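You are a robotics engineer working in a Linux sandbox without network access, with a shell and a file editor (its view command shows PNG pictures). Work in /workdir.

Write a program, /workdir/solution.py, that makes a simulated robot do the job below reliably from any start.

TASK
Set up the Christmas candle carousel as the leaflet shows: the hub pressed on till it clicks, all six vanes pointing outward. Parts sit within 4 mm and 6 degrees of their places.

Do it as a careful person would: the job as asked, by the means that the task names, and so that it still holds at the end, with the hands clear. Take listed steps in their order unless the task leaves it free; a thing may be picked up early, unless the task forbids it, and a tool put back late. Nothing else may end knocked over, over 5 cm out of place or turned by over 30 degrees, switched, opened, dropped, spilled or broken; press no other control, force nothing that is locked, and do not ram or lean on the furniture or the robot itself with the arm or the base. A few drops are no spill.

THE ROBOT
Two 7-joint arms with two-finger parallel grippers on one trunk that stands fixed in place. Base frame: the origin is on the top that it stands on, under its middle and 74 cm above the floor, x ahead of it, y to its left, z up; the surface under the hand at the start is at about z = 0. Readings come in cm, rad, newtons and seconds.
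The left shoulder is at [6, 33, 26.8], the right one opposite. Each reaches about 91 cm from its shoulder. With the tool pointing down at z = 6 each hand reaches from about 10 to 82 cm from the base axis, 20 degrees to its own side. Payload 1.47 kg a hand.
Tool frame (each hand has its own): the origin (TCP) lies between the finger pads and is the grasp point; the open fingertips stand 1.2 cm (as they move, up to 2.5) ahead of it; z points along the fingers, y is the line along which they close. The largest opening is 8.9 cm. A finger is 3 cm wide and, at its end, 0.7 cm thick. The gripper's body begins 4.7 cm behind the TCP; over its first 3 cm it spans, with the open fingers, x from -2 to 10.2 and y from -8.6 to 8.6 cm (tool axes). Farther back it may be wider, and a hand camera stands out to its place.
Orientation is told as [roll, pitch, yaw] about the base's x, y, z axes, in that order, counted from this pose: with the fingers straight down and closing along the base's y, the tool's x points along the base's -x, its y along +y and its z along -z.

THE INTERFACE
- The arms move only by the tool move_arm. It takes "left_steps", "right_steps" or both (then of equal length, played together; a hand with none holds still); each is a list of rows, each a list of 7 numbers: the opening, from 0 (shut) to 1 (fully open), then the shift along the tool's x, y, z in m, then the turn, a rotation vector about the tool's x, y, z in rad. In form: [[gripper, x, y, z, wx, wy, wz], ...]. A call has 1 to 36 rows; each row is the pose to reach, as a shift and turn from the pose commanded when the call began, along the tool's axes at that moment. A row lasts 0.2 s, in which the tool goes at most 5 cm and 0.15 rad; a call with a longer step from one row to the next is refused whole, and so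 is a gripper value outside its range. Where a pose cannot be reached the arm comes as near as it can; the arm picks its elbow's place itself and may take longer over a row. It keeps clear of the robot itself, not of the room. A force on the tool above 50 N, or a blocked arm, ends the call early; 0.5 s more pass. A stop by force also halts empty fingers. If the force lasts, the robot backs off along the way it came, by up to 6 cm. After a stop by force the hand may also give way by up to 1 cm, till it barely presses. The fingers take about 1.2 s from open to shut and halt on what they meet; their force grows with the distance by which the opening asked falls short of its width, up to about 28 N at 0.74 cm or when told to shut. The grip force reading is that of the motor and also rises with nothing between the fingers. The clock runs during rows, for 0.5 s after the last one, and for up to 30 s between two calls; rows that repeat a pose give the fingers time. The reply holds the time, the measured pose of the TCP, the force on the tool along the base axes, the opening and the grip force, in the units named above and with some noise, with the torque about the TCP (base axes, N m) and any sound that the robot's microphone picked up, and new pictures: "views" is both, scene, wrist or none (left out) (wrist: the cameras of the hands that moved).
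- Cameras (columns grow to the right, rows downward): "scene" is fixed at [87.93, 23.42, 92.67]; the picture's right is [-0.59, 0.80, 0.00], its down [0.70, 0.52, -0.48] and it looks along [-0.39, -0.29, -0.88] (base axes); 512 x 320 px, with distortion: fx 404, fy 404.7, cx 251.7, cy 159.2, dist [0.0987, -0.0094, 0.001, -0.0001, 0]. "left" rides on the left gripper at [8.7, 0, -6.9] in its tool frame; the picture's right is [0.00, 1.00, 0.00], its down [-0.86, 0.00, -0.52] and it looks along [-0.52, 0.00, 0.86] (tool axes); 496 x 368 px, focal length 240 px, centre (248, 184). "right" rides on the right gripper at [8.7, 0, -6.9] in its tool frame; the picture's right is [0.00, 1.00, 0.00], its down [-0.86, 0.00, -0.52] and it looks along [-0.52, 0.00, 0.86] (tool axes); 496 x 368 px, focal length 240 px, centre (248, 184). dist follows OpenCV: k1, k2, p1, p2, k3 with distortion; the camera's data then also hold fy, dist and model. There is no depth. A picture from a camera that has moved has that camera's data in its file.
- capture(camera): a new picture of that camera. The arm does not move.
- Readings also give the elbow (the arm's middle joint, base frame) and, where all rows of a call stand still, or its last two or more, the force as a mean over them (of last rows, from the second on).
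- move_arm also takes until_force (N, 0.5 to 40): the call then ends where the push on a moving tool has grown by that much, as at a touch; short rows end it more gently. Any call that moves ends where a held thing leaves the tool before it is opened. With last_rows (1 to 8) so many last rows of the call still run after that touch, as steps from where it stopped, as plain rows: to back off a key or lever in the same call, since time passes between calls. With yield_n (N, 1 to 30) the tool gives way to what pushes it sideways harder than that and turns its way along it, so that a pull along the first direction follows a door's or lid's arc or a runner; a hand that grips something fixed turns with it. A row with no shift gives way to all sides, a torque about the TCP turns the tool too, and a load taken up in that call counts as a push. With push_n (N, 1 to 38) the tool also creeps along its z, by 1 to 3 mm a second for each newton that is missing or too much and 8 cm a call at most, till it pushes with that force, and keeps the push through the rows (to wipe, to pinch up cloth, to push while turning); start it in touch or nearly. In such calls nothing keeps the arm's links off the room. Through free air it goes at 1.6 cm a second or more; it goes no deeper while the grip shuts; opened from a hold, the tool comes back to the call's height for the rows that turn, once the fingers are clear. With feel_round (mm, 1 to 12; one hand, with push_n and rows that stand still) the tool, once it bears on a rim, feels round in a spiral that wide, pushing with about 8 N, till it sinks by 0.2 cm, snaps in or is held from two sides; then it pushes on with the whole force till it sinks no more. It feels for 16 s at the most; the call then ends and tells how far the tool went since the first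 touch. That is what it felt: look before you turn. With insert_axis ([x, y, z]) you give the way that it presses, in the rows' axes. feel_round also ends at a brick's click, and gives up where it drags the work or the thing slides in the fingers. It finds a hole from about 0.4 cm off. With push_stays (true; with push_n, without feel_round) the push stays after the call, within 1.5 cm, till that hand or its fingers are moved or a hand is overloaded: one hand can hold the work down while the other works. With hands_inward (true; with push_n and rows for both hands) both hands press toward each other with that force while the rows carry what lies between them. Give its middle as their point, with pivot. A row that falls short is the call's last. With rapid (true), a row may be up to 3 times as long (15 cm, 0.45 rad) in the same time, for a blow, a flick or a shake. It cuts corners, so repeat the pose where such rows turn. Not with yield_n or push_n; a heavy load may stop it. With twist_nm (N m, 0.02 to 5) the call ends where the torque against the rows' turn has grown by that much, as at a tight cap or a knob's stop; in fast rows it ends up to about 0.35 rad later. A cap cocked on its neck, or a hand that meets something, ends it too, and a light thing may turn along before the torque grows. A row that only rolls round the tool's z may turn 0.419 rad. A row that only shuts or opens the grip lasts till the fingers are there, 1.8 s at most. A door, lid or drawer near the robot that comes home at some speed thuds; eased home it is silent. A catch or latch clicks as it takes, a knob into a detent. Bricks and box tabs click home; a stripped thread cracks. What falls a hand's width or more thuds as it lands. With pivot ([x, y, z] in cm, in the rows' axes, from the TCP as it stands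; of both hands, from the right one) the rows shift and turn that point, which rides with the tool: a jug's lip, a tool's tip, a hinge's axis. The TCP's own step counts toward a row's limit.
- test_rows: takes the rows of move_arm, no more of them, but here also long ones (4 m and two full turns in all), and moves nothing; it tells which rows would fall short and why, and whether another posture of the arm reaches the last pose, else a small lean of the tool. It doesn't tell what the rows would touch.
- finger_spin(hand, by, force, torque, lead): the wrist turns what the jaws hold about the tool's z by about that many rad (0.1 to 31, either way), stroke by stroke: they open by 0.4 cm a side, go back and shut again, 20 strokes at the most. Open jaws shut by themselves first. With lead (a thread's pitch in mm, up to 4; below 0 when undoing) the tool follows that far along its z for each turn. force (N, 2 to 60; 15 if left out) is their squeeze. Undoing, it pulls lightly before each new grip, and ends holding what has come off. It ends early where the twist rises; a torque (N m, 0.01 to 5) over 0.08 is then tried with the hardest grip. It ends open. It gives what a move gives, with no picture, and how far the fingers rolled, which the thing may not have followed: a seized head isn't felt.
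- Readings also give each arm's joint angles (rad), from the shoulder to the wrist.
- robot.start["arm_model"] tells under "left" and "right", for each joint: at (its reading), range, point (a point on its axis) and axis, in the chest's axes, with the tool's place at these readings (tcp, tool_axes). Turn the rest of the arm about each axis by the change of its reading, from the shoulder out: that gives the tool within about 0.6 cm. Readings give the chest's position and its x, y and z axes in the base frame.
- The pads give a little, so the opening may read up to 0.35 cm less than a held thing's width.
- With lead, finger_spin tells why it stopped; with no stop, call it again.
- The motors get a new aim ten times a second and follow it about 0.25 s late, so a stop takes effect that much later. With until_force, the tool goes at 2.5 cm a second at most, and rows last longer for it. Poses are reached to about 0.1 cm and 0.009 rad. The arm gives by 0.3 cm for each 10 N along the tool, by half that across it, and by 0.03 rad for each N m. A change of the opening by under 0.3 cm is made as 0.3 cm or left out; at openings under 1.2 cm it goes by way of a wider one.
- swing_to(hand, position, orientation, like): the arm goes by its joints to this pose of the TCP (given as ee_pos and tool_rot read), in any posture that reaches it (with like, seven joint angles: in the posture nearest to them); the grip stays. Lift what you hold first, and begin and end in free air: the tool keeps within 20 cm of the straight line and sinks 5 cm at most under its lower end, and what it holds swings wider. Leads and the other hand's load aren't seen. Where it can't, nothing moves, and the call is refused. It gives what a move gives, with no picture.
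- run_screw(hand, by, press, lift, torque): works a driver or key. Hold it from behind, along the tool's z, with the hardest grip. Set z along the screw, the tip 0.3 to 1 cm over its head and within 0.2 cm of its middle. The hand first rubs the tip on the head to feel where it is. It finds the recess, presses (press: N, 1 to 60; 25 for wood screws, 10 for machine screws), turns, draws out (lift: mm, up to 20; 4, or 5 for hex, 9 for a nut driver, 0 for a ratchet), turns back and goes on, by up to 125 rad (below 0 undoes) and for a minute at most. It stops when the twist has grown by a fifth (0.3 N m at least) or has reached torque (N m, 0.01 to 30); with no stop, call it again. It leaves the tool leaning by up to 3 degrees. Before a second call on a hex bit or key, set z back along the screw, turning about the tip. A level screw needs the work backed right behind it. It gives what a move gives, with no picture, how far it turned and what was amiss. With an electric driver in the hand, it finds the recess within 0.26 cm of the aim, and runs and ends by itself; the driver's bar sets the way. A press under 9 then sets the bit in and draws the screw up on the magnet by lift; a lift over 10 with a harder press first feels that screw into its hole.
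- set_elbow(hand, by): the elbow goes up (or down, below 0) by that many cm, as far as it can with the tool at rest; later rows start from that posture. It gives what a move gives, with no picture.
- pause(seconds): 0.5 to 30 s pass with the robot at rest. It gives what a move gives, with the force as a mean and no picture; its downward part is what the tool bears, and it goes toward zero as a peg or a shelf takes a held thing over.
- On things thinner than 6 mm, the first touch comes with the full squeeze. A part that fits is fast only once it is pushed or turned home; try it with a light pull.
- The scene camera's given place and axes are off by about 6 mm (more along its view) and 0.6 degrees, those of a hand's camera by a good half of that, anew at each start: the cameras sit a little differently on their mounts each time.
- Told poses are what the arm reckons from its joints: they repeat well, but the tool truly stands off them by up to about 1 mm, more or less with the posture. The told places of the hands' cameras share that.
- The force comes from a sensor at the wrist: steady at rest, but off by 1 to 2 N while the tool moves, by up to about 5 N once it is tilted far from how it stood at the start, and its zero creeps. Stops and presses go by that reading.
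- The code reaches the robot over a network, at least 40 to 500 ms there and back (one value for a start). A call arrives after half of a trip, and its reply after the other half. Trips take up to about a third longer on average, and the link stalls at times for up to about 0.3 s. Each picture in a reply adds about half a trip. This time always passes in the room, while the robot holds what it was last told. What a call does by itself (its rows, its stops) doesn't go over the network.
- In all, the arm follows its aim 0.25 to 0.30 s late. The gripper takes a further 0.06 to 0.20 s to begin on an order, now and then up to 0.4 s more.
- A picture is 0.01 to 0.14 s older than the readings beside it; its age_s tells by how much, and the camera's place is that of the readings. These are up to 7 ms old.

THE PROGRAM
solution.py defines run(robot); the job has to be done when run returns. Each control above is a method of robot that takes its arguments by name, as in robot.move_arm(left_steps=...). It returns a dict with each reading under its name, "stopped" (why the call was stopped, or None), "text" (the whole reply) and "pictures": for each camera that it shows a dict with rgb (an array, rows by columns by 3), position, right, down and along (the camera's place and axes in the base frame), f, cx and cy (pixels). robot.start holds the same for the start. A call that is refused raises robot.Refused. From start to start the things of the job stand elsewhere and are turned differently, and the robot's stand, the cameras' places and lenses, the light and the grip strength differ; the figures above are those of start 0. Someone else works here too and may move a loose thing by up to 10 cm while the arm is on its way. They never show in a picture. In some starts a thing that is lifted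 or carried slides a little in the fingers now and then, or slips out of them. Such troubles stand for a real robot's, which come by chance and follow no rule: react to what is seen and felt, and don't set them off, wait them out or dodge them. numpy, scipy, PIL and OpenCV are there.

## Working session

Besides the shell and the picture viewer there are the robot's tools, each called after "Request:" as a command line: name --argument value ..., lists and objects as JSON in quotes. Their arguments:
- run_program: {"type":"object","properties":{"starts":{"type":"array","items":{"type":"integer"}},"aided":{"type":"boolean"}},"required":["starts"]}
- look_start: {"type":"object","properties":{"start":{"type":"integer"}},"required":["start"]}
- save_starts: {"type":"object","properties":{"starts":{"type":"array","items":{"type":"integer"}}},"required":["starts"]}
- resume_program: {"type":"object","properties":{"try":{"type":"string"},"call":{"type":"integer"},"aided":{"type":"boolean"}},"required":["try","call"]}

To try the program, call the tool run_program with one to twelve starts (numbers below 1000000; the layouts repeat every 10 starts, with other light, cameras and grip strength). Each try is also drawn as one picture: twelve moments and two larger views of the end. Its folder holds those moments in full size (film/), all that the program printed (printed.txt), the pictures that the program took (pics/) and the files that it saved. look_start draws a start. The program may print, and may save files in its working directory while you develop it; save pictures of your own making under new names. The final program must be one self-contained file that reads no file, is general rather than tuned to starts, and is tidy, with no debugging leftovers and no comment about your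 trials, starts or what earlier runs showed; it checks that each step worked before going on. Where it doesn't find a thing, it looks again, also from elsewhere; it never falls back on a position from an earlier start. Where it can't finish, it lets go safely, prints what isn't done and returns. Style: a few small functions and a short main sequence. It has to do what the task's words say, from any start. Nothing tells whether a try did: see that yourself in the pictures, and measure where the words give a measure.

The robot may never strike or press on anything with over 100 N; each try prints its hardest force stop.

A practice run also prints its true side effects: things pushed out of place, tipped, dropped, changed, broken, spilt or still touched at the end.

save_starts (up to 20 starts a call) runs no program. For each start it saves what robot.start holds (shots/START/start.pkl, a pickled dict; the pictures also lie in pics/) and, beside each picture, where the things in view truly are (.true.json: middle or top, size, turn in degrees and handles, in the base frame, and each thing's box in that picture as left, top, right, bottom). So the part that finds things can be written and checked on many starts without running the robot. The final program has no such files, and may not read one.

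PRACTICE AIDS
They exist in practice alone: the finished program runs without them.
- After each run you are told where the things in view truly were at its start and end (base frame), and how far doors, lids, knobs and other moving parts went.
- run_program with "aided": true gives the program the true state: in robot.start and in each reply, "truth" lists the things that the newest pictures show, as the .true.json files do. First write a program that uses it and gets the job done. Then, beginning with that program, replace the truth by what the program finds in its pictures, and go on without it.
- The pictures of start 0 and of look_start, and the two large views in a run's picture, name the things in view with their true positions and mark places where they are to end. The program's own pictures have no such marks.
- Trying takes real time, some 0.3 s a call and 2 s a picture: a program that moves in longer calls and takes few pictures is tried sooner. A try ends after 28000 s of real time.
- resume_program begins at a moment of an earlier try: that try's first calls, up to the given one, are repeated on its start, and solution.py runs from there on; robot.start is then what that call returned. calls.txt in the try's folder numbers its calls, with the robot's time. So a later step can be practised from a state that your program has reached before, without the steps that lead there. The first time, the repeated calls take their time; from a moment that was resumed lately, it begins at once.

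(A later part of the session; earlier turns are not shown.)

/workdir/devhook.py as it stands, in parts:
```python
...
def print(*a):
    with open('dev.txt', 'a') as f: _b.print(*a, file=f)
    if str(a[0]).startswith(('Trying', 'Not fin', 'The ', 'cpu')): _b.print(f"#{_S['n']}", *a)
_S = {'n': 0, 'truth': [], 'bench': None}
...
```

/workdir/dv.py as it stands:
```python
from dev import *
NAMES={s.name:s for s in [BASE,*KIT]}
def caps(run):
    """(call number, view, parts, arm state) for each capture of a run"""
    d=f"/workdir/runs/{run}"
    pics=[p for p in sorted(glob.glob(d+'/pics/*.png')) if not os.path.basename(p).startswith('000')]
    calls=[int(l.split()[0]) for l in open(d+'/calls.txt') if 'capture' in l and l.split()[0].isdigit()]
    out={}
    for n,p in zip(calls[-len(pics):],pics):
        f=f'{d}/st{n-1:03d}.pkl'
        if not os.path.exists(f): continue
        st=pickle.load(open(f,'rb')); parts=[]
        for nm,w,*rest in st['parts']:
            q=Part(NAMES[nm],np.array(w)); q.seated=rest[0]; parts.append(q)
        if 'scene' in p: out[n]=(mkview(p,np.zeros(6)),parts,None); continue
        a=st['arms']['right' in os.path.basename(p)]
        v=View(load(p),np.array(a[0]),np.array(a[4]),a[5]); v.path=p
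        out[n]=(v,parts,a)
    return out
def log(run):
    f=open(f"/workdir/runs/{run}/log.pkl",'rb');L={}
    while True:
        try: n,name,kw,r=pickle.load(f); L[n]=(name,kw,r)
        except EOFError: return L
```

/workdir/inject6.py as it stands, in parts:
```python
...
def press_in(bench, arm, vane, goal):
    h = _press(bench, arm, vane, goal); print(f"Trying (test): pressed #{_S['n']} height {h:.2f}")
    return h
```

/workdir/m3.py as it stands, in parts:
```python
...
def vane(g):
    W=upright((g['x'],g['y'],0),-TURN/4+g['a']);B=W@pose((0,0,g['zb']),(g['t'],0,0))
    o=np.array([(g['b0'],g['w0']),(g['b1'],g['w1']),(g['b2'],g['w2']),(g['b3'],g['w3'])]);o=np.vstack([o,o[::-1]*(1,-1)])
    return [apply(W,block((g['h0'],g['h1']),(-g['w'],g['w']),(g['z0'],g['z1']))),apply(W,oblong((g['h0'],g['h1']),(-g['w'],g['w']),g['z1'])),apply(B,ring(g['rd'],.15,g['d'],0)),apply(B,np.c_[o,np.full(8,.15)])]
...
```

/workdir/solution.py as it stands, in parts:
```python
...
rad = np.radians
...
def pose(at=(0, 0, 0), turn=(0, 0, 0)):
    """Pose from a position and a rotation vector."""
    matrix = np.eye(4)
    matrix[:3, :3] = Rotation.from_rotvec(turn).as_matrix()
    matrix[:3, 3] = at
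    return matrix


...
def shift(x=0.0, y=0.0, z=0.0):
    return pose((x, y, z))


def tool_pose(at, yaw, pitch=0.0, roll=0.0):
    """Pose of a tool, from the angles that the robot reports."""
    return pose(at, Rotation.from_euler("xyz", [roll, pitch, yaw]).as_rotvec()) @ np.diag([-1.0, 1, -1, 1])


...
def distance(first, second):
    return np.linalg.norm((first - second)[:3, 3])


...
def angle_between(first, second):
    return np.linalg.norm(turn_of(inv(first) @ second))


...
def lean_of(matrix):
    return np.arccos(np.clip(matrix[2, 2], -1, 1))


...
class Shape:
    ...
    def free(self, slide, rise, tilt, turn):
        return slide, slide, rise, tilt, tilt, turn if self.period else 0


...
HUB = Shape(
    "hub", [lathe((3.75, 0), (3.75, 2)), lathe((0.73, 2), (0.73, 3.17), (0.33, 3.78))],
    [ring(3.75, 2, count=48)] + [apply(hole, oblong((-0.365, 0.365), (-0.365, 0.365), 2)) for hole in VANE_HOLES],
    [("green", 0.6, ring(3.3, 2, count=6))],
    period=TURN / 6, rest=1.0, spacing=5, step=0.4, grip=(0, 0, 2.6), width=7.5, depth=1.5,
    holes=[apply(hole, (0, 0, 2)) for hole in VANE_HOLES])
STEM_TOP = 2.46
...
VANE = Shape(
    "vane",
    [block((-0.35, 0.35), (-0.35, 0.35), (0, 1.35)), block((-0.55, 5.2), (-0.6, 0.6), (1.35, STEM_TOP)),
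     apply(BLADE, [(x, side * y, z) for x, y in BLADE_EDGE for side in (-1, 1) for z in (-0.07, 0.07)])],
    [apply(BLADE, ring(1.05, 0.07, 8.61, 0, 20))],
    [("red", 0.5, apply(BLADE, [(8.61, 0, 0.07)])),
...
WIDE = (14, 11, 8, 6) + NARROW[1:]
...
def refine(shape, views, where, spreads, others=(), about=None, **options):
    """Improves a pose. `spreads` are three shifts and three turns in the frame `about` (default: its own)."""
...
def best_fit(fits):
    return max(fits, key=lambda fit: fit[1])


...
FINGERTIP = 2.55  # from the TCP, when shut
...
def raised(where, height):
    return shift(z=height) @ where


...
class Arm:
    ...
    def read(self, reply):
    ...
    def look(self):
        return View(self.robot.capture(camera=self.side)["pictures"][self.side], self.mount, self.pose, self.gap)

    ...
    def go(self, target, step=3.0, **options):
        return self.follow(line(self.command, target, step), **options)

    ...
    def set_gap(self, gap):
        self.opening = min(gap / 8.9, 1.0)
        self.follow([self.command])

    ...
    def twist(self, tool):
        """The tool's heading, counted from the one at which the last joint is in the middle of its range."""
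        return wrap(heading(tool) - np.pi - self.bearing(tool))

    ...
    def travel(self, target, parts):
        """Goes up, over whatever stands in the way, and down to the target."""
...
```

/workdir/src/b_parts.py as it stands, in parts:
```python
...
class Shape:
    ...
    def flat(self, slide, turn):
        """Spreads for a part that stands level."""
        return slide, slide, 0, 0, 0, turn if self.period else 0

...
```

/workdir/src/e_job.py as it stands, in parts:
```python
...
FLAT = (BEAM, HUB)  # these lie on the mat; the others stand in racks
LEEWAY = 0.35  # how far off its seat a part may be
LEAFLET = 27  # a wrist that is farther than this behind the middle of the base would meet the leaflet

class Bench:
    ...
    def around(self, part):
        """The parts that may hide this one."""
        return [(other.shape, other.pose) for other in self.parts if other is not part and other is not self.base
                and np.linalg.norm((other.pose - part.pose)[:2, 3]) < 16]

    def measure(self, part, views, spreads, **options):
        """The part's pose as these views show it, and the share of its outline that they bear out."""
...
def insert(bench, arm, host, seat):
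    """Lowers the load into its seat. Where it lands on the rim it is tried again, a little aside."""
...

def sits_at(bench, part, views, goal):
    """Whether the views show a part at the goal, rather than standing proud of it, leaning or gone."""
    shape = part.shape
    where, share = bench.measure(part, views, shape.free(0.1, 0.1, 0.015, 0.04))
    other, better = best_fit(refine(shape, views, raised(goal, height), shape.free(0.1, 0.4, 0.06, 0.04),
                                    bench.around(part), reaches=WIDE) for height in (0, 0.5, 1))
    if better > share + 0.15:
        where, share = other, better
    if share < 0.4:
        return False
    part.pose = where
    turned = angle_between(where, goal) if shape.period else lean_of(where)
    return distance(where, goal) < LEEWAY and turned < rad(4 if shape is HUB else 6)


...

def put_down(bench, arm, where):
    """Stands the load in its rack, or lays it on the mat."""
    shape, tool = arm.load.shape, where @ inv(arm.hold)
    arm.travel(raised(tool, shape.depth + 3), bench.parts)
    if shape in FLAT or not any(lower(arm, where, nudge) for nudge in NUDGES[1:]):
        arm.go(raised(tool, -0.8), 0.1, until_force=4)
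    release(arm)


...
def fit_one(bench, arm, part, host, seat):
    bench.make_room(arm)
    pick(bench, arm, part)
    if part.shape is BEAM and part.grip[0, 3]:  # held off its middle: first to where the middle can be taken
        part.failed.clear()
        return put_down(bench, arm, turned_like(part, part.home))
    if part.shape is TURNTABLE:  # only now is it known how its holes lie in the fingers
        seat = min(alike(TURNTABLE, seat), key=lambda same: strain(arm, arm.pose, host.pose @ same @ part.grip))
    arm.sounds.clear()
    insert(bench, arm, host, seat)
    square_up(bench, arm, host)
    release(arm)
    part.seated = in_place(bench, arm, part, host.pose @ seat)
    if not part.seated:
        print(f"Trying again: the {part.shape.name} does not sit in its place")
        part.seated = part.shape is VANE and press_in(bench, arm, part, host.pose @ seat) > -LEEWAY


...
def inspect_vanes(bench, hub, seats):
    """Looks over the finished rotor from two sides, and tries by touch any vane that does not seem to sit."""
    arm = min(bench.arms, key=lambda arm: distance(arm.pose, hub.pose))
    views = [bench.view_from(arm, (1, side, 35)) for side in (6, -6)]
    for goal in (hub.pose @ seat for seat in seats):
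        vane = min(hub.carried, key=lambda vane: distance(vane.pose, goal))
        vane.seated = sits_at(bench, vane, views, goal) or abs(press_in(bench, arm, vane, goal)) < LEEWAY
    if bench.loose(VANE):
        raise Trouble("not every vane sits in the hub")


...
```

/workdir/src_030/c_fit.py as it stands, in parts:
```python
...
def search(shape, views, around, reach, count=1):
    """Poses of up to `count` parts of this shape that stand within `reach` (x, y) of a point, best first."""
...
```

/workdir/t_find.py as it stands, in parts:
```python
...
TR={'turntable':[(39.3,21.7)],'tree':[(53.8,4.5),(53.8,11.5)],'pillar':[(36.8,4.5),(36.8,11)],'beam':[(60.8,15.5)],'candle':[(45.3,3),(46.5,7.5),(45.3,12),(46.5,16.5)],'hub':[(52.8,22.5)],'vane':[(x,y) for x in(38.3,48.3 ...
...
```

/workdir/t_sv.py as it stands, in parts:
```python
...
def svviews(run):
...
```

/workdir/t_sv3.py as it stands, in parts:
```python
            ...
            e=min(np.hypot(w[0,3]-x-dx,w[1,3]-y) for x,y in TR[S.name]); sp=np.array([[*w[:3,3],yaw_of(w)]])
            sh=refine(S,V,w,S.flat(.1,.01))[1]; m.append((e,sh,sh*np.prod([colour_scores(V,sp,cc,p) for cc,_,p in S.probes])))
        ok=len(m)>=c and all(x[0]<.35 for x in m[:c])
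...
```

```bash
cd /workdir && python3 - <<'E'
p='src/e_job.py'; s=open(p).read()
a=s.index('def sits_at'); b=s.index('def put_down')
s=s[:a]+'''def leeway(shape):
    """How far off its seat a part may be, and how far turned."""
    return (0.3 if shape is VANE else 0.35), rad(4 if shape is HUB else 6)


def sits_at(bench, part, views, goal):
    """Whether the views show a part at the goal, rather than standing proud of it, leaning or gone."""
    shape = part.shape
    where, share = bench.measure(part, views, shape.free(0.1, 0.1, 0.015, 0.04))
    other, better = best_fit(refine(shape, views, raised(goal, height), shape.free(0.1, 0.4, 0.06, 0.04),
                                    bench.around(part), reaches=WIDE) for height in (0, 0.5, 1))
    if better > share + 0.15:
        where, share = other, better
    if share < 0.4:
        return False
    part.pose = where
    turned = angle_between(where, goal) if shape.period else lean_of(where)
    return np.less((distance(where, goal), turned), leeway(shape)).all()


def press_in(bench, arm, vane, goal):
    """Presses a vane down, over its peg, and feels how high it then stands. Returns whether it is there at all.

    A vane that stands proud binds in its hole, so pulling it out again could lift the whole rotor.
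    """
    on_stem = min((goal @ tool_pose((0.6, 0, STEM_TOP + FINGERTIP), yaw) for yaw in (0, np.pi)),
                  key=lambda tool: abs(arm.twist(tool)))
    arm.set_gap(0)
    arm.travel(raised(on_stem, 3), bench.parts)
    touched = arm.go(raised(on_stem, -0.9), 0.1, until_force=8)
    vane.pose = raised(goal, max(0, arm.pose[2, 3] - on_stem[2, 3]))
    arm.go(raised(on_stem, 6), 1.0)
    return touched


def in_place(bench, arm, part, goal):
    """Whether a part that has been let go sits at the goal. In doubt it is pressed in, or looked at from aside."""
    above = arm.pose
    if sits_at(bench, part, [arm.look()], goal):
        return True
    if part.shape is VANE:
        return press_in(bench, arm, part, goal)
    for aside in ((0, 4 * arm.sign), (-4, 0)):
        arm.travel(shift(*aside) @ above, bench.parts)
        if sits_at(bench, part, [arm.look()], goal):
            return True
    return False


'''+s[b:]
s=s.replace('''        part.seated = part.shape is VANE and press_in(bench, arm, part, host.pose @ seat) > -LEEWAY
''','')
s=s.replace('''LEEWAY = 0.35  # how far off its seat a part may be
''','')
s=s.replace('''        vane.seated = sits_at(bench, vane, views, goal) or abs(press_in(bench, arm, vane, goal)) < LEEWAY
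''','''        if not sits_at(bench, vane, views, goal):
            vane.seated = press_in(bench, arm, vane, goal) and distance(vane.pose, goal) < leeway(VANE)[0]
''')
open(p,'w').write(s)
s=open('inject6.py').read()
s=s.replace('''print(f"Trying (test): pressed #{_S['n']} height {h:.2f}")''','''print(f"Trying (test): pressed #{_S['n']} {h} height {distance(vane.pose, goal):.2f}")''')
open('inject6.py','w').write(s)
E
grep -n LEEWAY src/*.py; ./build.sh && awk 'length>120' solution.py; python3 -m pyflakes solution.py 2>&1 | head; sed -i 's/colour_scores(V,sp,cc,p)/colour_scores(V,cc,apply(w,p)[None])/' t_sv3.py; python3 t_sv3.py 022_start16 022_start62 017_start20 017_start9 031_start4 031_start29 2>&1 | tail -7; ./build.sh devhook.py inject6.py
```

```text
1218 solution.py
python3.13: No module named pyflakes
017_start20 42 tur 0.74/0.70 tre 0.56/0.50 pil 0.45/0.21 bea 0.82/0.82 can 0.31/0.17>0.09 hub 0.74/0.65 van BAD 0.58/0.58
017_start9 48 tur 0.81/0.76 tre 0.70/0.58 pil 0.55/0.24 bea 0.94/0.83 can 0.47/0.23>0.11 hub 0.76/0.69 van 0.74/0.74
022_start16 52 tur 0.73/0.66 tre 0.68/0.56 pil 0.41/0.18 bea 0.89/0.89 can 0.44/0.21>0.07 hub 0.69/0.63 van 0.70/0.65>0.19
022_start62 42 tur 0.73/0.58 tre 0.64/0.55 pil 0.51/0.22 bea 0.88/0.81>0.21 can 0.46/0.23>0.08 hub 0.70/0.64 van 0.73/0.55
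031_start29 44 tur 0.83/0.69 tre 0.71/0.60 pil 0.54/0.24 bea 0.93/0.78 can 0.49/0.26>0.10 hub 0.78/0.72 van 0.73/0.73
031_start4 48 tur 0.81/0.73 tre 0.69/0.60 pil 0.51/0.23 bea 0.94/0.94 can 0.48/0.25 hub 0.74/0.68 van 0.74/0.55>0.19
1320 solution.py
```

```bash
cd /workdir && cat > t_sv4.py <<'E'
from t_sv import *
from t_find import TR
import dev
NEW=VANE
ns={}
for f in sorted(glob.glob('/workdir/src_028/[ab]*.py')): exec(open(f).read(),ns)
OLD=ns['VANE']
for run in sys.argv[1:]:
    V,P=svviews(run); dx=5*(int(run.split('start')[1])%10 in(1,9))
    for nm,S in (('old',OLD),('new',NEW)):
        r=search(S,V,(46.8+dx,-13.5),(22,50),7)
        print(run,nm,[(round(min(np.hypot(w[0,3]-x-dx,w[1,3]-y) for x,y in TR['vane']),2).item(),round(refine(S,V,w,S.flat(.1,.01))[1],2).item()) for w in r],flush=True)
E
python3 t_sv4.py 017_start20 031_start20 & python3 t_sv4.py 017_start37 031_start7; wait; grep survey runs/017_start20/dev.txt | cut -c1-700; head -12 t_sv.py
```

```text
017_start20 old [(0.31, 0.72), (0.25, 0.67), (0.35, 0.61), (0.3, 0.58), (0.3, 0.57), (0.2, 0.53), (66.43, 0.3)]
017_start37 old [(0.11, 0.82), (0.17, 0.81), (0.07, 0.79), (0.11, 0.79), (0.15, 0.76), (0.14, 0.74)]
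017_start20 new [(0.34, 0.77), (0.26, 0.72), (0.41, 0.68), (0.22, 0.61), (0.31, 0.6), (0.33, 0.58)]
017_start37 new [(0.07, 0.83), (0.03, 0.83), (0.13, 0.8), (0.12, 0.74), (0.07, 0.78), (0.1, 0.75), (8.41, 0.31)]
031_start20 old [(0.3, 0.67), (0.24, 0.6), (0.38, 0.59), (0.3, 0.58), (0.3, 0.57), (0.32, 0.5)]
031_start20 new [(0.33, 0.7), (0.24, 0.66), (0.41, 0.62), (0.3, 0.59), (0.31, 0.57), (0.39, 0.54)]
031_start7 old [(0.03, 0.78), (0.05, 0.74), (0.04, 0.75), (0.08, 0.73), (0.07, 0.72), (0.02, 0.66)]
031_start7 new [(0.02, 0.78), (0.08, 0.78), (0.12, 0.75), (0.09, 0.73), (0.07, 0.73), (0.06, 0.69)]
survey [('bas', 46.52, -13.52), ('tur', 39.33, 21.65), ('tre', 53.79, 4.49), ('tre', 53.79, 11.49), ('pil', 36.7, 4.52), ('pil', 36.71, 11.02), ('bea', 60.8, 15.47), ('can', 46.44, 16.46), ('can', 45.1, 2.94), ('can', 45.12, 11.93), ('can', 46.4, 7.43), ('hub', 52.81, 22.49), ('van', 58.02, -42.96), ('van', 48.06, -43.01), ('van', 37.96, -43.02), ('van', 58.01, -30.02), ('van', 48.0, -30.04), ('van', 38.11, -30.1)]
from dv import *
def svviews(run):
    C=caps(run); ks=sorted(C)
    d=glob.glob(f'/workdir/runs/{run}/')[0]
    first=[k for k in ks if len(C[k][1])>1][0]
    pre=[k for k in ks if k<first]
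    st=pickle.load(open(f'{d}/st{first-1:03d}.pkl','rb'))
    V=[]
    for k in pre:
        v=C[k][0]
        if 'scene' in v.path: continue
        v.mount=np.array(st['arms']['right' in os.path.basename(v.path)][0]); V.append(v)
```

Request:
run_program --starts '[29,1,6,12,20,2]' --aided true

```text
start 29: the program ran to its end; ended at 674 s after 277 calls; force stops 0; side effects: none; picture: runs/032_start29/film.png
truly, at the start (base frame, cm): white turntable middle [44.3, 21.7, 10.0], turned 90.0 degrees; wooden fir tree middle [58.8, 4.5, 4.3], turned 90.0 degrees; wooden fir tree middle [58.8, 11.5, 4.3], turned 90.0 degrees; turned pillar middle [41.8, 4.5, 8.7], turned 90.0 degrees; turned pillar middle [41.8, 11.0, 8.7], turned 90.0 degrees; red cross beam middle [65.8, 15.5, 1.7], turned 90.0 degrees; short ivory candle middle [50.3, 3.0, 4.6], turned 90.0 degrees; short ivory candle middle [51.5, 7.5, 4.6], turned 90.0 degrees; short ivory candle middle [50.3, 12.0, 4.6], turned 90.0 degrees; short ivory candle middle [51.5, 16.5, 4.6], turned 90.0 degrees; wooden vane middle [63.3, -35.1, 4.0], turned -90.0 degrees; wooden vane middle [53.3, -35.1, 4.0], turned -90.0 degrees; wooden vane middle [43.3, -35.1, 4.0], turned -90.0 degrees; wooden vane middle [63.3, -48.1, 4.0], turned -90.0 degrees; wooden vane middle [53.3, -48.1, 4.0], turned -90.0 degrees; wooden vane middle [43.3, -48.1, 4.0], turned -90.0 degrees
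truly, at the end (base frame, cm): white turntable middle [51.8, -13.5, 11.9], turned 91.0 degrees; wooden fir tree middle [55.4, -13.5, 8.4], turned 180.0 degrees; wooden fir tree middle [48.2, -13.6, 8.4], turned -172.0 degrees; turned pillar middle [51.8, -21.0, 10.4], turned -30.0 degrees; turned pillar middle [51.8, -6.0, 10.4], turned 120.0 degrees; red cross beam middle [51.8, -13.5, 16.9], turned 90.0 degrees; short ivory candle middle [58.3, -20.0, 6.6], turned -8.0 degrees; short ivory candle middle [58.3, -7.0, 6.6], turned 120.0 degrees; short ivory candle middle [45.3, -7.0, 6.6], turned 58.0 degrees; short ivory candle middle [45.3, -20.0, 6.6], turned 60.0 degrees; wooden vane middle [63.3, -35.1, 4.0], turned -90.0 degrees; wooden vane middle [38.5, -7.8, 2.4], turned -38.0 degrees; wooden vane middle [43.3, -35.1, 4.0], turned -90.0 degrees; wooden vane middle [63.3, -48.1, 4.0], turned -90.0 degrees; wooden vane middle [53.3, -48.1, 4.0], turned -90.0 degrees; wooden vane middle [43.3, -48.1, 4.0], turned -90.0 degrees
#215 The hub has clicked.
#228 Trying (test): vane left proud, mode 1
#237 Trying (test): pressed #237 False height 0.00
#237 Trying again: the vane does not sit in its place
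#267 Trying (test): vane left proud, mode 1
#276 Trying (test): pressed #276 False height 0.00
#276 Trying again: the vane does not sit in its place
#276 Not finished: there is no room to take a vane. Still to be fitted: 6 x vane.
#277 cpu 51.554182202

start 1: the program ran to its end; ended at 870 s after 387 calls; force stops 0; side effects: none; picture: runs/032_start1/film.png
truly, at the start (base frame, cm): white turntable middle [44.3, 21.7, 10.0], turned 90.0 degrees; wooden fir tree middle [58.8, 4.5, 4.3], turned 90.0 degrees; wooden fir tree middle [58.8, 11.5, 4.3], turned 90.0 degrees; turned pillar middle [41.8, 4.5, 8.7], turned 90.0 degrees; turned pillar middle [41.8, 11.0, 8.7], turned 90.0 degrees; red cross beam middle [65.8, 15.5, 1.7], turned 90.0 degrees; short ivory candle middle [50.3, 3.0, 4.6], turned 90.0 degrees; short ivory candle middle [51.5, 7.5, 4.6], turned 90.0 degrees; short ivory candle middle [50.3, 12.0, 4.6], turned 90.0 degrees; short ivory candle middle [51.5, 16.5, 4.6], turned 90.0 degrees; wooden vane middle [63.3, -35.1, 4.0], turned -90.0 degrees; wooden vane middle [53.3, -35.1, 4.0], turned -90.0 degrees; wooden vane middle [43.3, -35.1, 4.0], turned -90.0 degrees; wooden vane middle [63.3, -48.1, 4.0], turned -90.0 degrees; wooden vane middle [53.3, -48.1, 4.0], turned -90.0 degrees; wooden vane middle [43.3, -48.1, 4.0], turned -90.0 degrees
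truly, at the end (base frame, cm): white turntable middle [51.8, -13.5, 11.9], turned 89.0 degrees; wooden fir tree middle [55.4, -13.6, 8.4], turned 179.0 degrees; wooden fir tree middle [48.3, -17.4, 4.0], turned -137.0 degrees; turned pillar middle [51.8, -21.0, 10.4], turned -33.0 degrees; turned pillar middle [51.8, -6.0, 10.4], turned 120.0 degrees; red cross beam middle [51.9, -13.5, 16.9], turned 90.0 degrees; short ivory candle middle [58.3, -20.1, 6.6], turned 0.0 degrees; short ivory candle middle [58.4, -7.0, 6.6], turned 120.0 degrees; short ivory candle middle [45.3, -7.0, 6.6], turned 60.0 degrees; short ivory candle middle [45.3, -20.0, 6.6], turned 60.0 degrees; wooden vane middle [52.0, -5.7, 21.1], turned 90.0 degrees; wooden vane middle [39.9, -3.8, 2.5], turned -85.0 degrees; wooden vane middle [45.2, -9.6, 21.1], turned 150.0 degrees; wooden vane middle [51.8, -21.2, 21.2], turned -90.0 degrees; wooden vane middle [58.6, -9.6, 21.1], turned 30.0 degrees; wooden vane middle [45.2, -17.3, 21.2], turned -150.0 degrees
#224 The hub has clicked.
#237 Trying (test): vane left proud, mode 0
#246 Trying (test): pressed #246 False height 0.00
#246 Trying again: the vane does not sit in its place
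#276 Trying (test): vane left proud, mode 0
#285 Trying (test): pressed #285 False height 0.00
#285 Trying again: the vane does not sit in its place
#287 Trying again: the vane is not seen where it was
#314 Trying again: the vane is not seen where it was
#386 Not finished: there is no room to take a vane. Still to be fitted: 1 x vane.
#387 cpu 68.53475524

start 6: the program ran to its end; ended at 946 s after 358 calls; force stops 0; side effects: none; picture: runs/032_start6/film.png
truly, at the start (base frame, cm): white turntable middle [39.3, 21.7, 10.0], turned 90.0 degrees; wooden fir tree middle [53.8, 4.5, 4.3], turned 90.0 degrees; wooden fir tree middle [53.8, 11.5, 4.3], turned 90.0 degrees; turned pillar middle [36.8, 4.5, 8.7], turned 90.0 degrees; turned pillar middle [36.8, 11.0, 8.7], turned 90.0 degrees; red cross beam middle [60.8, 15.5, 1.7], turned 90.0 degrees; short ivory candle middle [45.3, 3.0, 4.6], turned 90.0 degrees; short ivory candle middle [46.5, 7.5, 4.6], turned 90.0 degrees; short ivory candle middle [45.3, 12.0, 4.6], turned 90.0 degrees; short ivory candle middle [46.5, 16.5, 4.6], turned 90.0 degrees; wooden vane middle [58.3, -35.1, 4.0], turned -90.0 degrees; wooden vane middle [48.3, -35.1, 4.0], turned -90.0 degrees; wooden vane middle [38.3, -35.1, 4.0], turned -90.0 degrees; wooden vane middle [58.3, -48.1, 4.0], turned -90.0 degrees; wooden vane middle [48.3, -48.1, 4.0], turned -90.0 degrees; wooden vane middle [38.3, -48.1, 4.0], turned -90.0 degrees
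truly, at the end (base frame, cm): white turntable middle [46.8, -13.5, 11.9], turned 90.0 degrees; wooden fir tree middle [50.4, -13.5, 8.4], turned 178.0 degrees; wooden fir tree middle [43.3, -13.5, 8.4], turned 180.0 degrees; turned pillar middle [46.8, -21.0, 10.4], turned 30.0 degrees; turned pillar middle [46.9, -6.0, 10.4], turned 120.0 degrees; red cross beam middle [46.9, -13.6, 16.9], turned 90.0 degrees; short ivory candle middle [53.3, -20.1, 6.6], turned -1.0 degrees; short ivory candle middle [53.3, -7.1, 6.6], turned 150.0 degrees; short ivory candle middle [40.3, -7.0, 6.6], turned 60.0 degrees; short ivory candle middle [40.3, -20.1, 6.6], turned 60.0 degrees; wooden vane middle [53.6, -9.7, 21.1], turned 30.0 degrees; wooden vane middle [40.2, -9.6, 21.1], turned 150.0 degrees; wooden vane middle [46.9, -5.8, 21.1], turned 90.0 degrees; wooden vane middle [53.6, -17.4, 21.1], turned -30.0 degrees; wooden vane middle [40.1, -17.4, 21.3], turned -150.0 degrees; wooden vane middle [46.8, -21.3, 21.1], turned -90.0 degrees
#226 The hub has clicked.
#239 Trying (test): vane left proud, mode 1
#248 Trying (test): pressed #248 False height 0.00
#248 Trying again: the vane does not sit in its place
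#310 Trying (test): vane left proud, mode 1
#356 The carousel is set up.
#358 cpu 55.028740524

start 12: the program ran to its end; ended at 829 s after 336 calls; force stops 0; side effects: none; picture: runs/032_start12/film.png
truly, at the start (base frame, cm): white turntable middle [39.3, 21.7, 10.0], turned 90.0 degrees; wooden fir tree middle [53.8, 4.5, 4.3], turned 90.0 degrees; wooden fir tree middle [53.8, 11.5, 4.3], turned 90.0 degrees; turned pillar middle [36.8, 4.5, 8.7], turned 90.0 degrees; turned pillar middle [36.8, 11.0, 8.7], turned 90.0 degrees; red cross beam middle [60.8, 15.5, 1.7], turned 90.0 degrees; short ivory candle middle [45.3, 3.0, 4.6], turned 90.0 degrees; short ivory candle middle [46.5, 7.5, 4.6], turned 90.0 degrees; short ivory candle middle [45.3, 12.0, 4.6], turned 90.0 degrees; short ivory candle middle [46.5, 16.5, 4.6], turned 90.0 degrees; wooden vane middle [58.3, -35.1, 4.0], turned -90.0 degrees; wooden vane middle [48.3, -35.1, 4.0], turned -90.0 degrees; wooden vane middle [38.3, -35.1, 4.0], turned -90.0 degrees; wooden vane middle [58.3, -48.1, 4.0], turned -90.0 degrees; wooden vane middle [48.3, -48.1, 4.0], turned -90.0 degrees; wooden vane middle [38.3, -48.1, 4.0], turned -90.0 degrees
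truly, at the end (base frame, cm): white turntable middle [46.7, -13.6, 11.9], turned 90.0 degrees; wooden fir tree middle [50.3, -13.6, 8.4], turned 179.0 degrees; wooden fir tree middle [43.1, -13.5, 8.4], turned -179.0 degrees; turned pillar middle [46.7, -21.1, 10.4], turned 60.0 degrees; turned pillar middle [46.7, -6.0, 10.4], turned 102.0 degrees; red cross beam middle [46.7, -13.5, 16.9], turned 90.0 degrees; short ivory candle middle [53.2, -20.1, 6.6], turned 0.0 degrees; short ivory candle middle [53.2, -7.1, 6.6], turned 148.0 degrees; short ivory candle middle [40.2, -7.1, 6.6], turned 60.0 degrees; short ivory candle middle [40.2, -20.1, 6.6], turned 59.0 degrees; wooden vane middle [53.5, -9.7, 21.1], turned 30.0 degrees; wooden vane middle [45.5, 6.5, 3.6], turned -93.0 degrees; wooden vane middle [40.0, -9.7, 21.1], turned 150.0 degrees; wooden vane middle [53.4, -17.4, 21.1], turned -30.0 degrees; wooden vane middle [40.0, -17.4, 21.1], turned -150.0 degrees; wooden vane middle [46.7, -21.3, 21.1], turned -90.0 degrees
#226 The hub has clicked.
#238 Trying (test): vane dropped
#334 Trying (test): pressed #334 False height 0.00
#334 Not finished: not every vane sits in the hub. Still to be fitted: 1 x vane.
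#336 cpu 54.157647656

start 20: the program ran to its end; ended at 761 s after 325 calls; force stops 0; side effects: none; picture: runs/032_start20/film.png
truly, at the start (base frame, cm): white turntable middle [39.3, 21.7, 10.0], turned 90.0 degrees; wooden fir tree middle [53.8, 4.5, 4.3], turned 90.0 degrees; wooden fir tree middle [53.8, 11.5, 4.3], turned 90.0 degrees; turned pillar middle [36.8, 4.5, 8.7], turned 90.0 degrees; turned pillar middle [36.8, 11.0, 8.7], turned 90.0 degrees; red cross beam middle [60.8, 15.5, 1.7], turned 90.0 degrees; short ivory candle middle [45.3, 3.0, 4.6], turned 90.0 degrees; short ivory candle middle [46.5, 7.5, 4.6], turned 90.0 degrees; short ivory candle middle [45.3, 12.0, 4.6], turned 90.0 degrees; short ivory candle middle [46.5, 16.5, 4.6], turned 90.0 degrees; wooden vane middle [58.3, -35.1, 4.0], turned -90.0 degrees; wooden vane middle [48.3, -35.1, 4.0], turned -90.0 degrees; wooden vane middle [38.3, -35.1, 4.0], turned -90.0 degrees; wooden vane middle [58.3, -48.1, 4.0], turned -90.0 degrees; wooden vane middle [48.3, -48.1, 4.0], turned -90.0 degrees; wooden vane middle [38.3, -48.1, 4.0], turned -90.0 degrees
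truly, at the end (base frame, cm): white turntable middle [46.8, -13.5, 11.9], turned 89.0 degrees; wooden fir tree middle [50.3, -13.6, 8.4], turned 180.0 degrees; wooden fir tree middle [43.2, -13.5, 8.4], turned 178.0 degrees; turned pillar middle [46.8, -21.0, 10.4], turned -30.0 degrees; turned pillar middle [46.8, -6.0, 10.4], turned 122.0 degrees; red cross beam middle [46.8, -13.6, 16.9], turned 90.0 degrees; short ivory candle middle [53.3, -20.1, 6.6], turned 0.0 degrees; short ivory candle middle [53.3, -7.1, 6.6], turned 150.0 degrees; short ivory candle middle [40.3, -7.0, 6.6], turned 60.0 degrees; short ivory candle middle [40.3, -20.1, 6.6], turned 60.0 degrees; wooden vane middle [53.5, -9.7, 21.1], turned 29.0 degrees; wooden vane middle [46.9, -5.8, 21.1], turned 89.0 degrees; wooden vane middle [40.1, -9.6, 21.2], turned 149.0 degrees; wooden vane middle [53.4, -17.5, 21.1], turned -31.0 degrees; wooden vane middle [40.0, -17.3, 21.1], turned -151.0 degrees; wooden vane middle [46.7, -21.3, 21.1], turned -91.0 degrees
#225 The hub has clicked.
#253 Trying (test): vane left proud, mode 2
#323 The carousel is set up.
#325 cpu 54.605785912

start 2: the program ran to its end; ended at 775 s after 309 calls; force stops 0; side effects: none; picture: runs/032_start2/film.png
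truly, at the start (base frame, cm): white turntable middle [39.3, 21.7, 10.0], turned 90.0 degrees; wooden fir tree middle [53.8, 4.5, 4.3], turned 90.0 degrees; wooden fir tree middle [53.8, 11.5, 4.3], turned 90.0 degrees; turned pillar middle [36.8, 4.5, 8.7], turned 90.0 degrees; turned pillar middle [36.8, 11.0, 8.7], turned 90.0 degrees; red cross beam middle [60.8, 15.5, 1.7], turned 90.0 degrees; short ivory candle middle [45.3, 3.0, 4.6], turned 90.0 degrees; short ivory candle middle [46.5, 7.5, 4.6], turned 90.0 degrees; short ivory candle middle [45.3, 12.0, 4.6], turned 90.0 degrees; short ivory candle middle [46.5, 16.5, 4.6], turned 90.0 degrees; wooden vane middle [58.3, -35.1, 4.0], turned -90.0 degrees; wooden vane middle [48.3, -35.1, 4.0], turned -90.0 degrees; wooden vane middle [38.3, -35.1, 4.0], turned -90.0 degrees; wooden vane middle [58.3, -48.1, 4.0], turned -90.0 degrees; wooden vane middle [48.3, -48.1, 4.0], turned -90.0 degrees; wooden vane middle [38.3, -48.1, 4.0], turned -90.0 degrees
truly, at the end (base frame, cm): white turntable middle [46.8, -13.6, 11.9], turned 91.0 degrees; wooden fir tree middle [50.4, -13.5, 8.4], turned -180.0 degrees; wooden fir tree middle [43.3, -13.6, 8.4], turned -179.0 degrees; turned pillar middle [46.8, -21.0, 10.4], turned 30.0 degrees; turned pillar middle [46.8, -6.0, 10.4], turned 120.0 degrees; red cross beam middle [46.8, -13.6, 16.9], turned 90.0 degrees; short ivory candle middle [53.3, -20.0, 6.6], turned 0.0 degrees; short ivory candle middle [53.3, -7.0, 6.6], turned 150.0 degrees; short ivory candle middle [40.3, -7.0, 6.6], turned 59.0 degrees; short ivory candle middle [40.4, -20.1, 6.6], turned 60.0 degrees; wooden vane middle [53.5, -9.6, 21.1], turned 30.0 degrees; wooden vane middle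 [46.8, -5.8, 21.1], turned 90.0 degrees; wooden vane middle [40.1, -9.7, 21.1], turned 150.0 degrees; wooden vane middle [53.6, -17.4, 21.1], turned -30.0 degrees; wooden vane middle [40.1, -17.5, 21.3], turned -150.0 degrees; wooden vane middle [46.9, -21.3, 21.1], turned -90.0 degrees
#209 The hub has clicked.
#268 Trying (test): vane left proud, mode 3
#307 The carousel is set up.
#309 cpu 56.336705653
```

```bash
cd /workdir && for r in 032_start29 032_start1 032_start6 032_start12 031_start4 031_start6 031_start29 031_start1 031_start20 031_start7 031_start11 031_start7433; do echo "== $r"; grep -B4 "(test): pressed" runs/$r/dev.txt | grep -E "until_force|pressed" | sed -e 's/el\[[^]]*\]//' | cut -c1-170; done
```

```text
== 032_start29
   #234 t590 r {'until_force': 8} [51.69, -10.27, 27.79] F[0.3, -0.2, -0.5] g0.0  j7 -1.14 
   #235 t598 r {'until_force': 8} [51.81, -10.24, 24.6] F[0.1, 0.3, 4.7] g0.0  j7 -1.14 
   #236 t600 r {'until_force': 8} [51.84, -10.2, 24.59] F[-0.6, 0.6, 10.0] g0.0  j7 -1.141 
Trying (test): pressed #237 False height 0.00
   #273 t658 r {'until_force': 8} [48.82, -11.99, 27.53] F[0.4, 0.1, 0.2] g0.0  j7 0.993 
   #274 t665 r {'until_force': 8} [48.83, -11.99, 24.08] F[0.6, 0.0, -0.2] g0.0  j7 0.993 
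   #275 t667 r {'until_force': 8} [48.83, -12.02, 23.56] F[0.4, 0.0, 0.1] g0.0  j7 0.993 
Trying (test): pressed #276 False height 0.00
== 032_start1
   #243 t594 r {'until_force': 8} [51.85, -10.18, 27.85] F[-0.1, -0.1, -0.1] g0.0  j7 -1.141 
   #244 t602 r {'until_force': 8} [51.96, -10.13, 24.59] F[0.1, 0.1, 3.1] g0.0  j7 -1.136 
   #245 t603 r {'until_force': 8} [52.0, -10.1, 24.57] F[-0.5, 0.4, 8.6] g0.0  j7 -1.134 
Trying (test): pressed #246 False height 0.00
   #282 t658 r {'until_force': 8} [49.11, -11.74, 27.62] F[0.1, -0.2, 0.0] g0.0  j7 1.004 
   #283 t666 r {'until_force': 8} [49.09, -11.78, 24.18] F[-0.1, -0.3, 0.0] g0.0  j7 1.002 
   #284 t668 r {'until_force': 8} [49.1, -11.76, 23.68] F[-0.1, -0.3, 0.1] g0.0  j7 1.002 
Trying (test): pressed #285 False height 0.00
== 032_start6
   #245 t683 r {'until_force': 8} [46.9, -10.32, 27.77] F[0.5, -0.1, 0.1] g0.0  j7 -1.061 
   #246 t692 r {'until_force': 8} [46.99, -10.27, 24.57] F[0.2, 0.0, 5.0] g0.0  j7 -1.066 
   #247 t693 r {'until_force': 8} [47.01, -10.16, 24.56] F[-0.1, 0.1, 10.5] g0.0  j7 -1.065 
Trying (test): pressed #248 False height 0.00
== 032_start12
   #332 t818 r {'until_force': 8} [46.57, -10.34, 24.34] F[0.3, 0.1, -0.1] g0.0  j7 -1.052 
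   #333 t820 r {'until_force': 8} [46.58, -10.34, 23.75] F[0.5, 0.0, 0.0] g0.0  j7 -1.052 
Trying (test): pressed #334 False height 0.00
== 031_start4
   #268 t705 r {'until_force': 8} [46.9, -10.14, 24.62] F[0.0, 0.2, 3.7] g0.0  j7 -1.066 
   #269 t707 r {'until_force': 8} [46.95, -10.05, 24.6] F[-0.2, 0.5, 9.0] g0.0  j7 -1.065 
Trying (test): pressed #270 height -0.26
   #343 t872 r {'until_force': 8} [46.9, -16.7, 24.61] F[0.1, -0.7, 6.7] g0.0  j7 -1.178 
   #344 t874 r {'until_force': 8} [47.06, -16.74, 24.64] F[0.6, 0.0, 1.7] g0.0  j7 -1.178 stopped in row 6 (right hand): touch
Trying (test): pressed #345 height 0.04
== 031_start6
   #230 t650 r {'until_force': 8} [46.92, -10.2, 24.56] F[0.3, -0.1, 3.5] g0.0  j7 -1.063 
   #231 t652 r {'until_force': 8} [46.97, -10.1, 24.53] F[0.1, 0.1, 9.0] g0.0  j7 -1.061 
Trying (test): pressed #232 height -0.28
   #293 t797 r {'until_force': 8} [44.04, -15.12, 24.6] F[-1.2, -0.8, 7.1] g0.0  j7 -0.106 
   #294 t799 r {'until_force': 8} [44.08, -15.09, 24.62] F[0.0, -0.5, 1.2] g0.0  j7 -0.105 stopped in row 6 (right hand): touch
Trying (test): pressed #295 height 0.02
== 031_start29
   #249 t629 r {'until_force': 8} [51.81, -10.33, 24.59] F[-0.1, -0.1, 3.1] g0.0  j7 -1.141 
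   #250 t630 r {'until_force': 8} [51.93, -10.25, 24.61] F[-0.7, 0.4, 10.1] g0.0  j7 -1.141 
Trying (test): pressed #251 height -0.21
== 031_start1
   #231 t568 r {'until_force': 8} [52.01, -10.13, 24.59] F[-0.2, -0.3, 4.5] g0.0  j7 -1.122 
   #232 t570 r {'until_force': 8} [52.07, -10.09, 24.57] F[-0.5, 0.3, 8.6] g0.0  j7 -1.136 
Trying (test): pressed #233 height -0.24
== 031_start20
   #333 t782 r {'until_force': 8} [43.82, -12.05, 27.71] F[-0.2, 0.0, 0.4] g0.0  j7 0.99 
   #334 t790 r {'until_force': 8} [43.88, -12.04, 24.58] F[-0.5, -0.2, 5.1] g0.0  j7 0.99 
   #335 t792 r {'until_force': 8} [43.9, -11.95, 24.58] F[-0.4, -0.1, 1.3] g0.0  j7 0.991 stopped in row 6 (right hand): touch
Trying (test): pressed #336 height -0.11
== 031_start7
   #317 t742 r {'until_force': 8} [44.04, -15.21, 27.59] F[0.5, 0.5, 0.0] g0.0  j7 -0.106 
   #318 t750 r {'until_force': 8} [44.17, -15.2, 24.66] F[0.2, 0.3, 0.7] g0.0  j7 -0.105 stopped in row 36 (right hand): touch
Trying (test): pressed #319 height 0.07
== 031_start11
   #304 t739 r {'until_force': 8} [51.71, -10.14, 24.29] F[-0.9, 0.2, -0.4] g0.0  j7 -1.119 
   #305 t741 r {'until_force': 8} [51.7, -10.14, 23.84] F[-0.5, 0.1, -0.2] g0.0  j7 -1.119 
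Trying (test): pressed #306 height -0.85
== 031_start7433
   #311 t723 r {'until_force': 8} [44.04, -11.99, 27.62] F[0.3, 0.4, 0.1] g0.0  j7 1.016 
   #312 t730 r {'until_force': 8} [44.1, -11.94, 24.58] F[-0.8, -0.1, 6.4] g0.0  j7 1.012 
   #313 t732 r {'until_force': 8} [44.15, -11.86, 24.56] F[-2.4, 0.1, 12.7] g0.0  j7 1.012 
Trying (test): pressed #314 height -0.11
```

```bash
cd /workdir && awk '/#237 /{f=1} f' runs/032_start1/dev.txt | sed -e 's/el\[[^]]*\]//' | grep -v "fit " | cut -c1-170 | head -60
```

```text
   #237 t586 r {'until_force': 6} [51.81, -9.3, 24.42] F[0.1, -0.4, 0.0] g1.2  j7 -1.129 
Trying (test): vane left proud, mode 0
  release #237 at [ 51.82 -10.72  20.37] yaw91.0 tilt[0.2 0.1]
  sits #240 1 False vane [-0.12 -0.03  0.47] [-0.9  6.2  0.4] TRUE-est [-0.05 -0.1  -0.04] yaw91.0 tilt6
   #243 t594 r {'until_force': 8} [51.85, -10.18, 27.85] F[-0.1, -0.1, -0.1] g0.0  j7 -1.141 
   #244 t602 r {'until_force': 8} [51.96, -10.13, 24.59] F[0.1, 0.1, 3.1] g0.0  j7 -1.136 
   #245 t603 r {'until_force': 8} [52.0, -10.1, 24.57] F[-0.5, 0.4, 8.6] g0.0  j7 -1.134 
Trying (test): pressed #246 False height 0.00
  inplace False vane off[ 0. -0.  0.] [ 0.  0. -0.]
Trying again: the vane does not sit in its place
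PICK #246 vane right [ 51.85 -10.76  19.82] yaw90.9 tilt[ 0.4 -0.1]
   #250 t615 r {'until_force': 6} [51.88, -9.65, 27.98] F[-0.1, -0.3, -0.2] g2.81  j7 1.988 
   #251 t617 r {'until_force': 6} [51.88, -9.57, 23.94] F[-0.1, -0.2, -0.2] g2.81  j7 1.998 
   #255 t625 r {'until_force': 8} [48.3, -11.33, 28.26] F[-0.1, -0.3, -0.2] g1.2  j7 0.979 
  hold #256 [-0.02 -0.06 -0.13] [ 0.5  4.  -0. ] TRUE-est [-0.39  0.08 -0.26] yaw151.0 tilt3
   #258 t629 r {'until_force': 6} [48.39, -11.43, 25.24] F[-0.2, -0.3, 0.5] g1.2  j7 0.937 stopped in row 8 (right hand): touch
   #261 t632 r {'until_force': 8} [48.32, -11.48, 28.0] F[0.0, -0.3, 0.0] g1.2  j7 0.942 
  hold #262 [-0.01 -0.05 -0.13] [ 0.6  3.8 -0. ] TRUE-est [-0.38  0.15 -0.25] yaw150.0 tilt1
   #264 t636 r {'until_force': 6} [48.34, -11.36, 25.19] F[-0.1, -0.2, 0.5] g1.2  j7 0.96 stopped in row 8 (right hand): touch
   #267 t639 r {'until_force': 8} [48.41, -11.36, 27.9] F[-0.1, -0.2, -0.3] g1.2  j7 0.965 
  hold #268 [-0.01 -0.   -0.14] [ 0.6  3.7 -0. ] TRUE-est [-0.38  0.11 -0.27] yaw150.0 tilt2
   #270 t643 r {'until_force': 6} [48.3, -11.27, 25.18] F[-0.4, -0.3, 0.4] g1.2  j7 0.97 stopped in row 7 (right hand): touch
   #273 t647 r {'until_force': 8} [48.24, -11.32, 27.87] F[-0.1, -0.3, -0.1] g1.2  j7 0.967 
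  hold #274 [-0.   -0.02 -0.14] [ 0.8  3.8 -0. ] TRUE-est [-0.34  0.09 -0.29] yaw151.0 tilt2
   #276 t651 r {'until_force': 6} [48.37, -11.26, 25.2] F[-0.4, -0.3, 0.4] g1.2  j7 0.97 stopped in row 7 (right hand): touch
Trying (test): vane left proud, mode 0
  release #276 at [ 49.81 -12.06  21.29] yaw150.3 tilt[-1.7  1.1]
   #277 t652 r {} [48.28, -11.34, 25.19] F[0.1, -0.2, -0.1] g2.81  j7 0.97 heard: thud
  sits #279 1 False vane [-0.05 -0.1   1.68] [-0.  -0.  -0.1] TRUE-est [ -5.4    5.69 -20.31] yaw-85.0 tilt127
   #282 t658 r {'until_force': 8} [49.11, -11.74, 27.62] F[0.1, -0.2, 0.0] g0.0  j7 1.004 
   #283 t666 r {'until_force': 8} [49.09, -11.78, 24.18] F[-0.1, -0.3, 0.0] g0.0  j7 1.002 
   #284 t668 r {'until_force': 8} [49.1, -11.76, 23.68] F[-0.1, -0.3, 0.1] g0.0  j7 1.002 
Trying (test): pressed #285 False height 0.00
  inplace False vane off[ 0. -0.  0.] [-0.  0. -0.]
Trying again: the vane does not sit in its place
PICK #285 vane right [ 49.76 -12.15  19.61] yaw150.4 tilt[-1.6  1.2]
Trying again: the vane is not seen where it was
   #288 t674 r {'until_force': 8} [48.12, -11.22, 33.61] F[-0.2, -0.3, -0.2] g2.81  j7 1.014 
  relocated #294 vane [40.24  1.61  2.3 ] yaw73.0 tilt[0. 0.] TRUE-est [ -1.84 -10.31  -1.5 ] yaw-85.0 tilt127
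PICK #294 vane right [ 43.38 -30.01   2.3 ] yaw-89.6 tilt[0. 0.]
   #296 t686 r {'until_force': 8} [43.38, -31.53, 12.38] F[-0.1, -0.5, -0.1] g2.81  j7 -1.379 
   #298 t688 r {'until_force': 6} [43.37, -31.44, 10.39] F[0.1, -0.3, -0.1] g2.81  j7 -1.412 
   #299 t690 r {'until_force': 6} [43.34, -31.44, 6.4] F[0.1, -0.6, 0.0] g2.81  j7 -1.529 
   #302 t695 set_elbow [43.36, -31.51, 9.36]  J[0.792, -0.117, -0.761, 2.569, -0.133, 0.661, -1.438] right hand out of reach, approached as far as the arm can: row 1
   #304 t700 r {'until_force': 8} [48.24, -11.25, 27.94] F[0.0, -0.5, -0.2] g1.2  j7 1.018 
  hold #305 [ 0.08 -0.09 -0.03] [ 0.5 -0.3 -0. ] TRUE-est [-0.04 -0.15 -0.08] yaw151.0 tilt2
   #307 t708 r {'until_force': 6} [48.21, -11.32, 23.75] F[-0.2, -0.1, 0.4] g1.2  j7 1.025 stopped in row 23 (right hand): touch
  release #307 at [ 49.72 -12.08  19.73] yaw150.1 tilt[-1.4  0.7]
  sits #310 1 True vane [-0.05 -0.06  0.08] [-0.1  0.8 -0.1] TRUE-est [-0.07 -0.09  0.06] yaw150.0 tilt3
  inplace True vane off[-0.05 -0.06  0.08] [-0.1  0.8 -0.1]
PICK #311 vane left [40.24  1.61  2.3 ] yaw73.0 tilt[0. 0.]
   #313 t723 l {'until_force': 8} [40.62, 2.99, 12.39] F[0.2, -0.1, -0.4] g2.81  j7 -1.134 
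Trying again: the vane is not seen where it was
   #315 t726 l {'until_force': 8} [40.6, 2.99, 16.42] F[0.3, 0.1, -0.8] g2.81  j7 -1.145 
  relocated #321 vane [40.39  1.65  2.3 ] yaw-84.1 tilt[0. 0.] TRUE-est [-1.02 -0.35 -1.5 ] yaw-85.0 tilt127
PICK #322 vane right [ 63.43 -29.94   2.3 ] yaw-89.8 tilt[0. 0.]
   #323 t741 set_elbow [43.96, -42.93, 30.04]  J[0.188, -0.321, -0.38, 2.135, -0.127, 1.306, -0.143] right hand out of reach, approached as far as the arm can: row 1
   #325 t746 r {'until_force': 8} [63.47, -31.47, 12.39] F[-0.1, -0.5, -0.2] g2.81  j7 -1.632 
   #327 t747 r {'until_force': 6} [63.33, -31.45, 10.45] F[0.0, -0.4, 0.3] g2.81  j7 -1.628 
   #328 t750 r {'until_force': 6} [63.32, -31.45, 6.44] F[-0.2, -0.5, -0.2] g2.81  j7 -1.639 
```

```bash
cd /workdir && python3 - <<'E'
import sys; sys.path.insert(0,'/workdir')
from dv import *
L=log('032_start1'); last=None
for n in sorted(L):
    nm,kw,r=L[n]
    if r.get('heard'): print(n,'heard',r['heard'])
    T=r.get('truth')
    if T and n>90:
        T=T['things'] if isinstance(T,dict) else T
        t=sorted(tuple(x['centre']) for x in T if 'tree' in x['name'])
        t=[x for x in t if x[0]<51]
        if t and (last is None or np.abs(np.subtract(t[0],last)).max()>.3): print(n,t); last=t[0]
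E
grep -n -E "PICK.*tree|tree" runs/032_start1/dev.txt | cut -c1-170 | tail -14
```

```text
91 [(48.4, -13.5, 12.1)]
93 [(48.2, -13.6, 9.6)]
94 [(48.2, -13.6, 8.4)]
223 heard snap
277 heard thud
277 [(48.2, -17.5, 4.0)]
29:  #56 fit tree [ 55.54 -13.38   9.17] yaw179.7 tilt[0.1 0.2] moved[-0.03 -0.09 -0.03] [0.2 0.  0.1] share 0.62 TRUE-est [-0.04 -0.13  0.03] yaw179.0 tilt0
33:  #61 fit tree [ 55.51 -13.46   5.4 ] yaw-179.9 tilt[-0.3 -0.1] moved[0.04 0.02 0.04] [-0.1  0.2 -0. ] share 0.78 TRUE-est [-0.09 -0.14  0.1 ] yaw180.0 tilt0
34:  sits #61 1 True tree [-0.06  0.03  0.01] [ 0.   0.5 -0. ] TRUE-est [-0.09 -0.14  0.1 ] yaw180.0 tilt0
35:  inplace True tree off[-0.06  0.03  0.01] [ 0.   0.5 -0. ]
37:PICK #63 tree left [58.87 11.56  1.4 ] yaw-90.0 tilt[0. 0.]
39:  #66 fit tree [58.84 11.57  1.4 ] yaw-90.0 tilt[0. 0.] moved[-0.   -0.03  0.  ] [0. 0. 0.] share 0.89 TRUE-est [-0.04 -0.07  0.  ] yaw90.0 tilt0
40:  #66 fit tree [58.84 11.57  1.4 ] yaw-90.0 tilt[0. 0.] moved[-0.   -0.03  0.  ] [0. 0. 0.] share 0.89 TRUE-est [-0.04 -0.07  0.  ] yaw90.0 tilt0
45:  #74 fit tree [ 48.32 -13.39   9.26] yaw0.2 tilt[0.1 0.1] moved[0.02 0.01 0.03] [-0.2 -0.  -0.1] share 0.58 TRUE-est [ 0.07 -0.01 -0.06] yaw-180.0 tilt0
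50:  #80 fit tree [ 48.37 -13.5    9.23] yaw-0.4 tilt[-0.1 -0.2] moved[0.01 0.   0.02] [-0.1 -0.  -0. ] share 0.63 TRUE-est [ 0.04  0.01 -0.03] yaw180.0 tilt1
55:  #86 fit tree [ 48.43 -13.52   9.3 ] yaw0.1 tilt[-0.5  0.2] moved[ 0.02 -0.01  0.02] [-0.1 -0.  -0. ] share 0.59 TRUE-est [-0.    0.01 -0.1 ] yaw-180.0 tilt0
60:  #92 fit tree [ 48.39 -13.51   9.27] yaw0.6 tilt[-0.1 -0.3] moved[-0.02 -0.01 -0.05] [ 0.1 -0.   0. ] share 0.65 TRUE-est [ 0.01  0.03 -0.07] yaw-179.0 tilt1
64:  #97 fit tree [ 48.23 -13.52   5.54] yaw0.7 tilt[-0.2 -0. ] moved[0.03 0.04 0.04] [-0.2  0.2 -0. ] share 0.77 TRUE-est [-0.03 -0.08 -0.04] yaw-179.0 tilt0
65:  sits #97 1 True tree [-0.05  0.03  0.07] [-0.1 -0.1 -0. ] TRUE-est [-0.03 -0.08 -0.04] yaw-179.0 tilt0
66:  inplace True tree off[-0.05  0.03  0.07] [-0.1 -0.1 -0. ]
```

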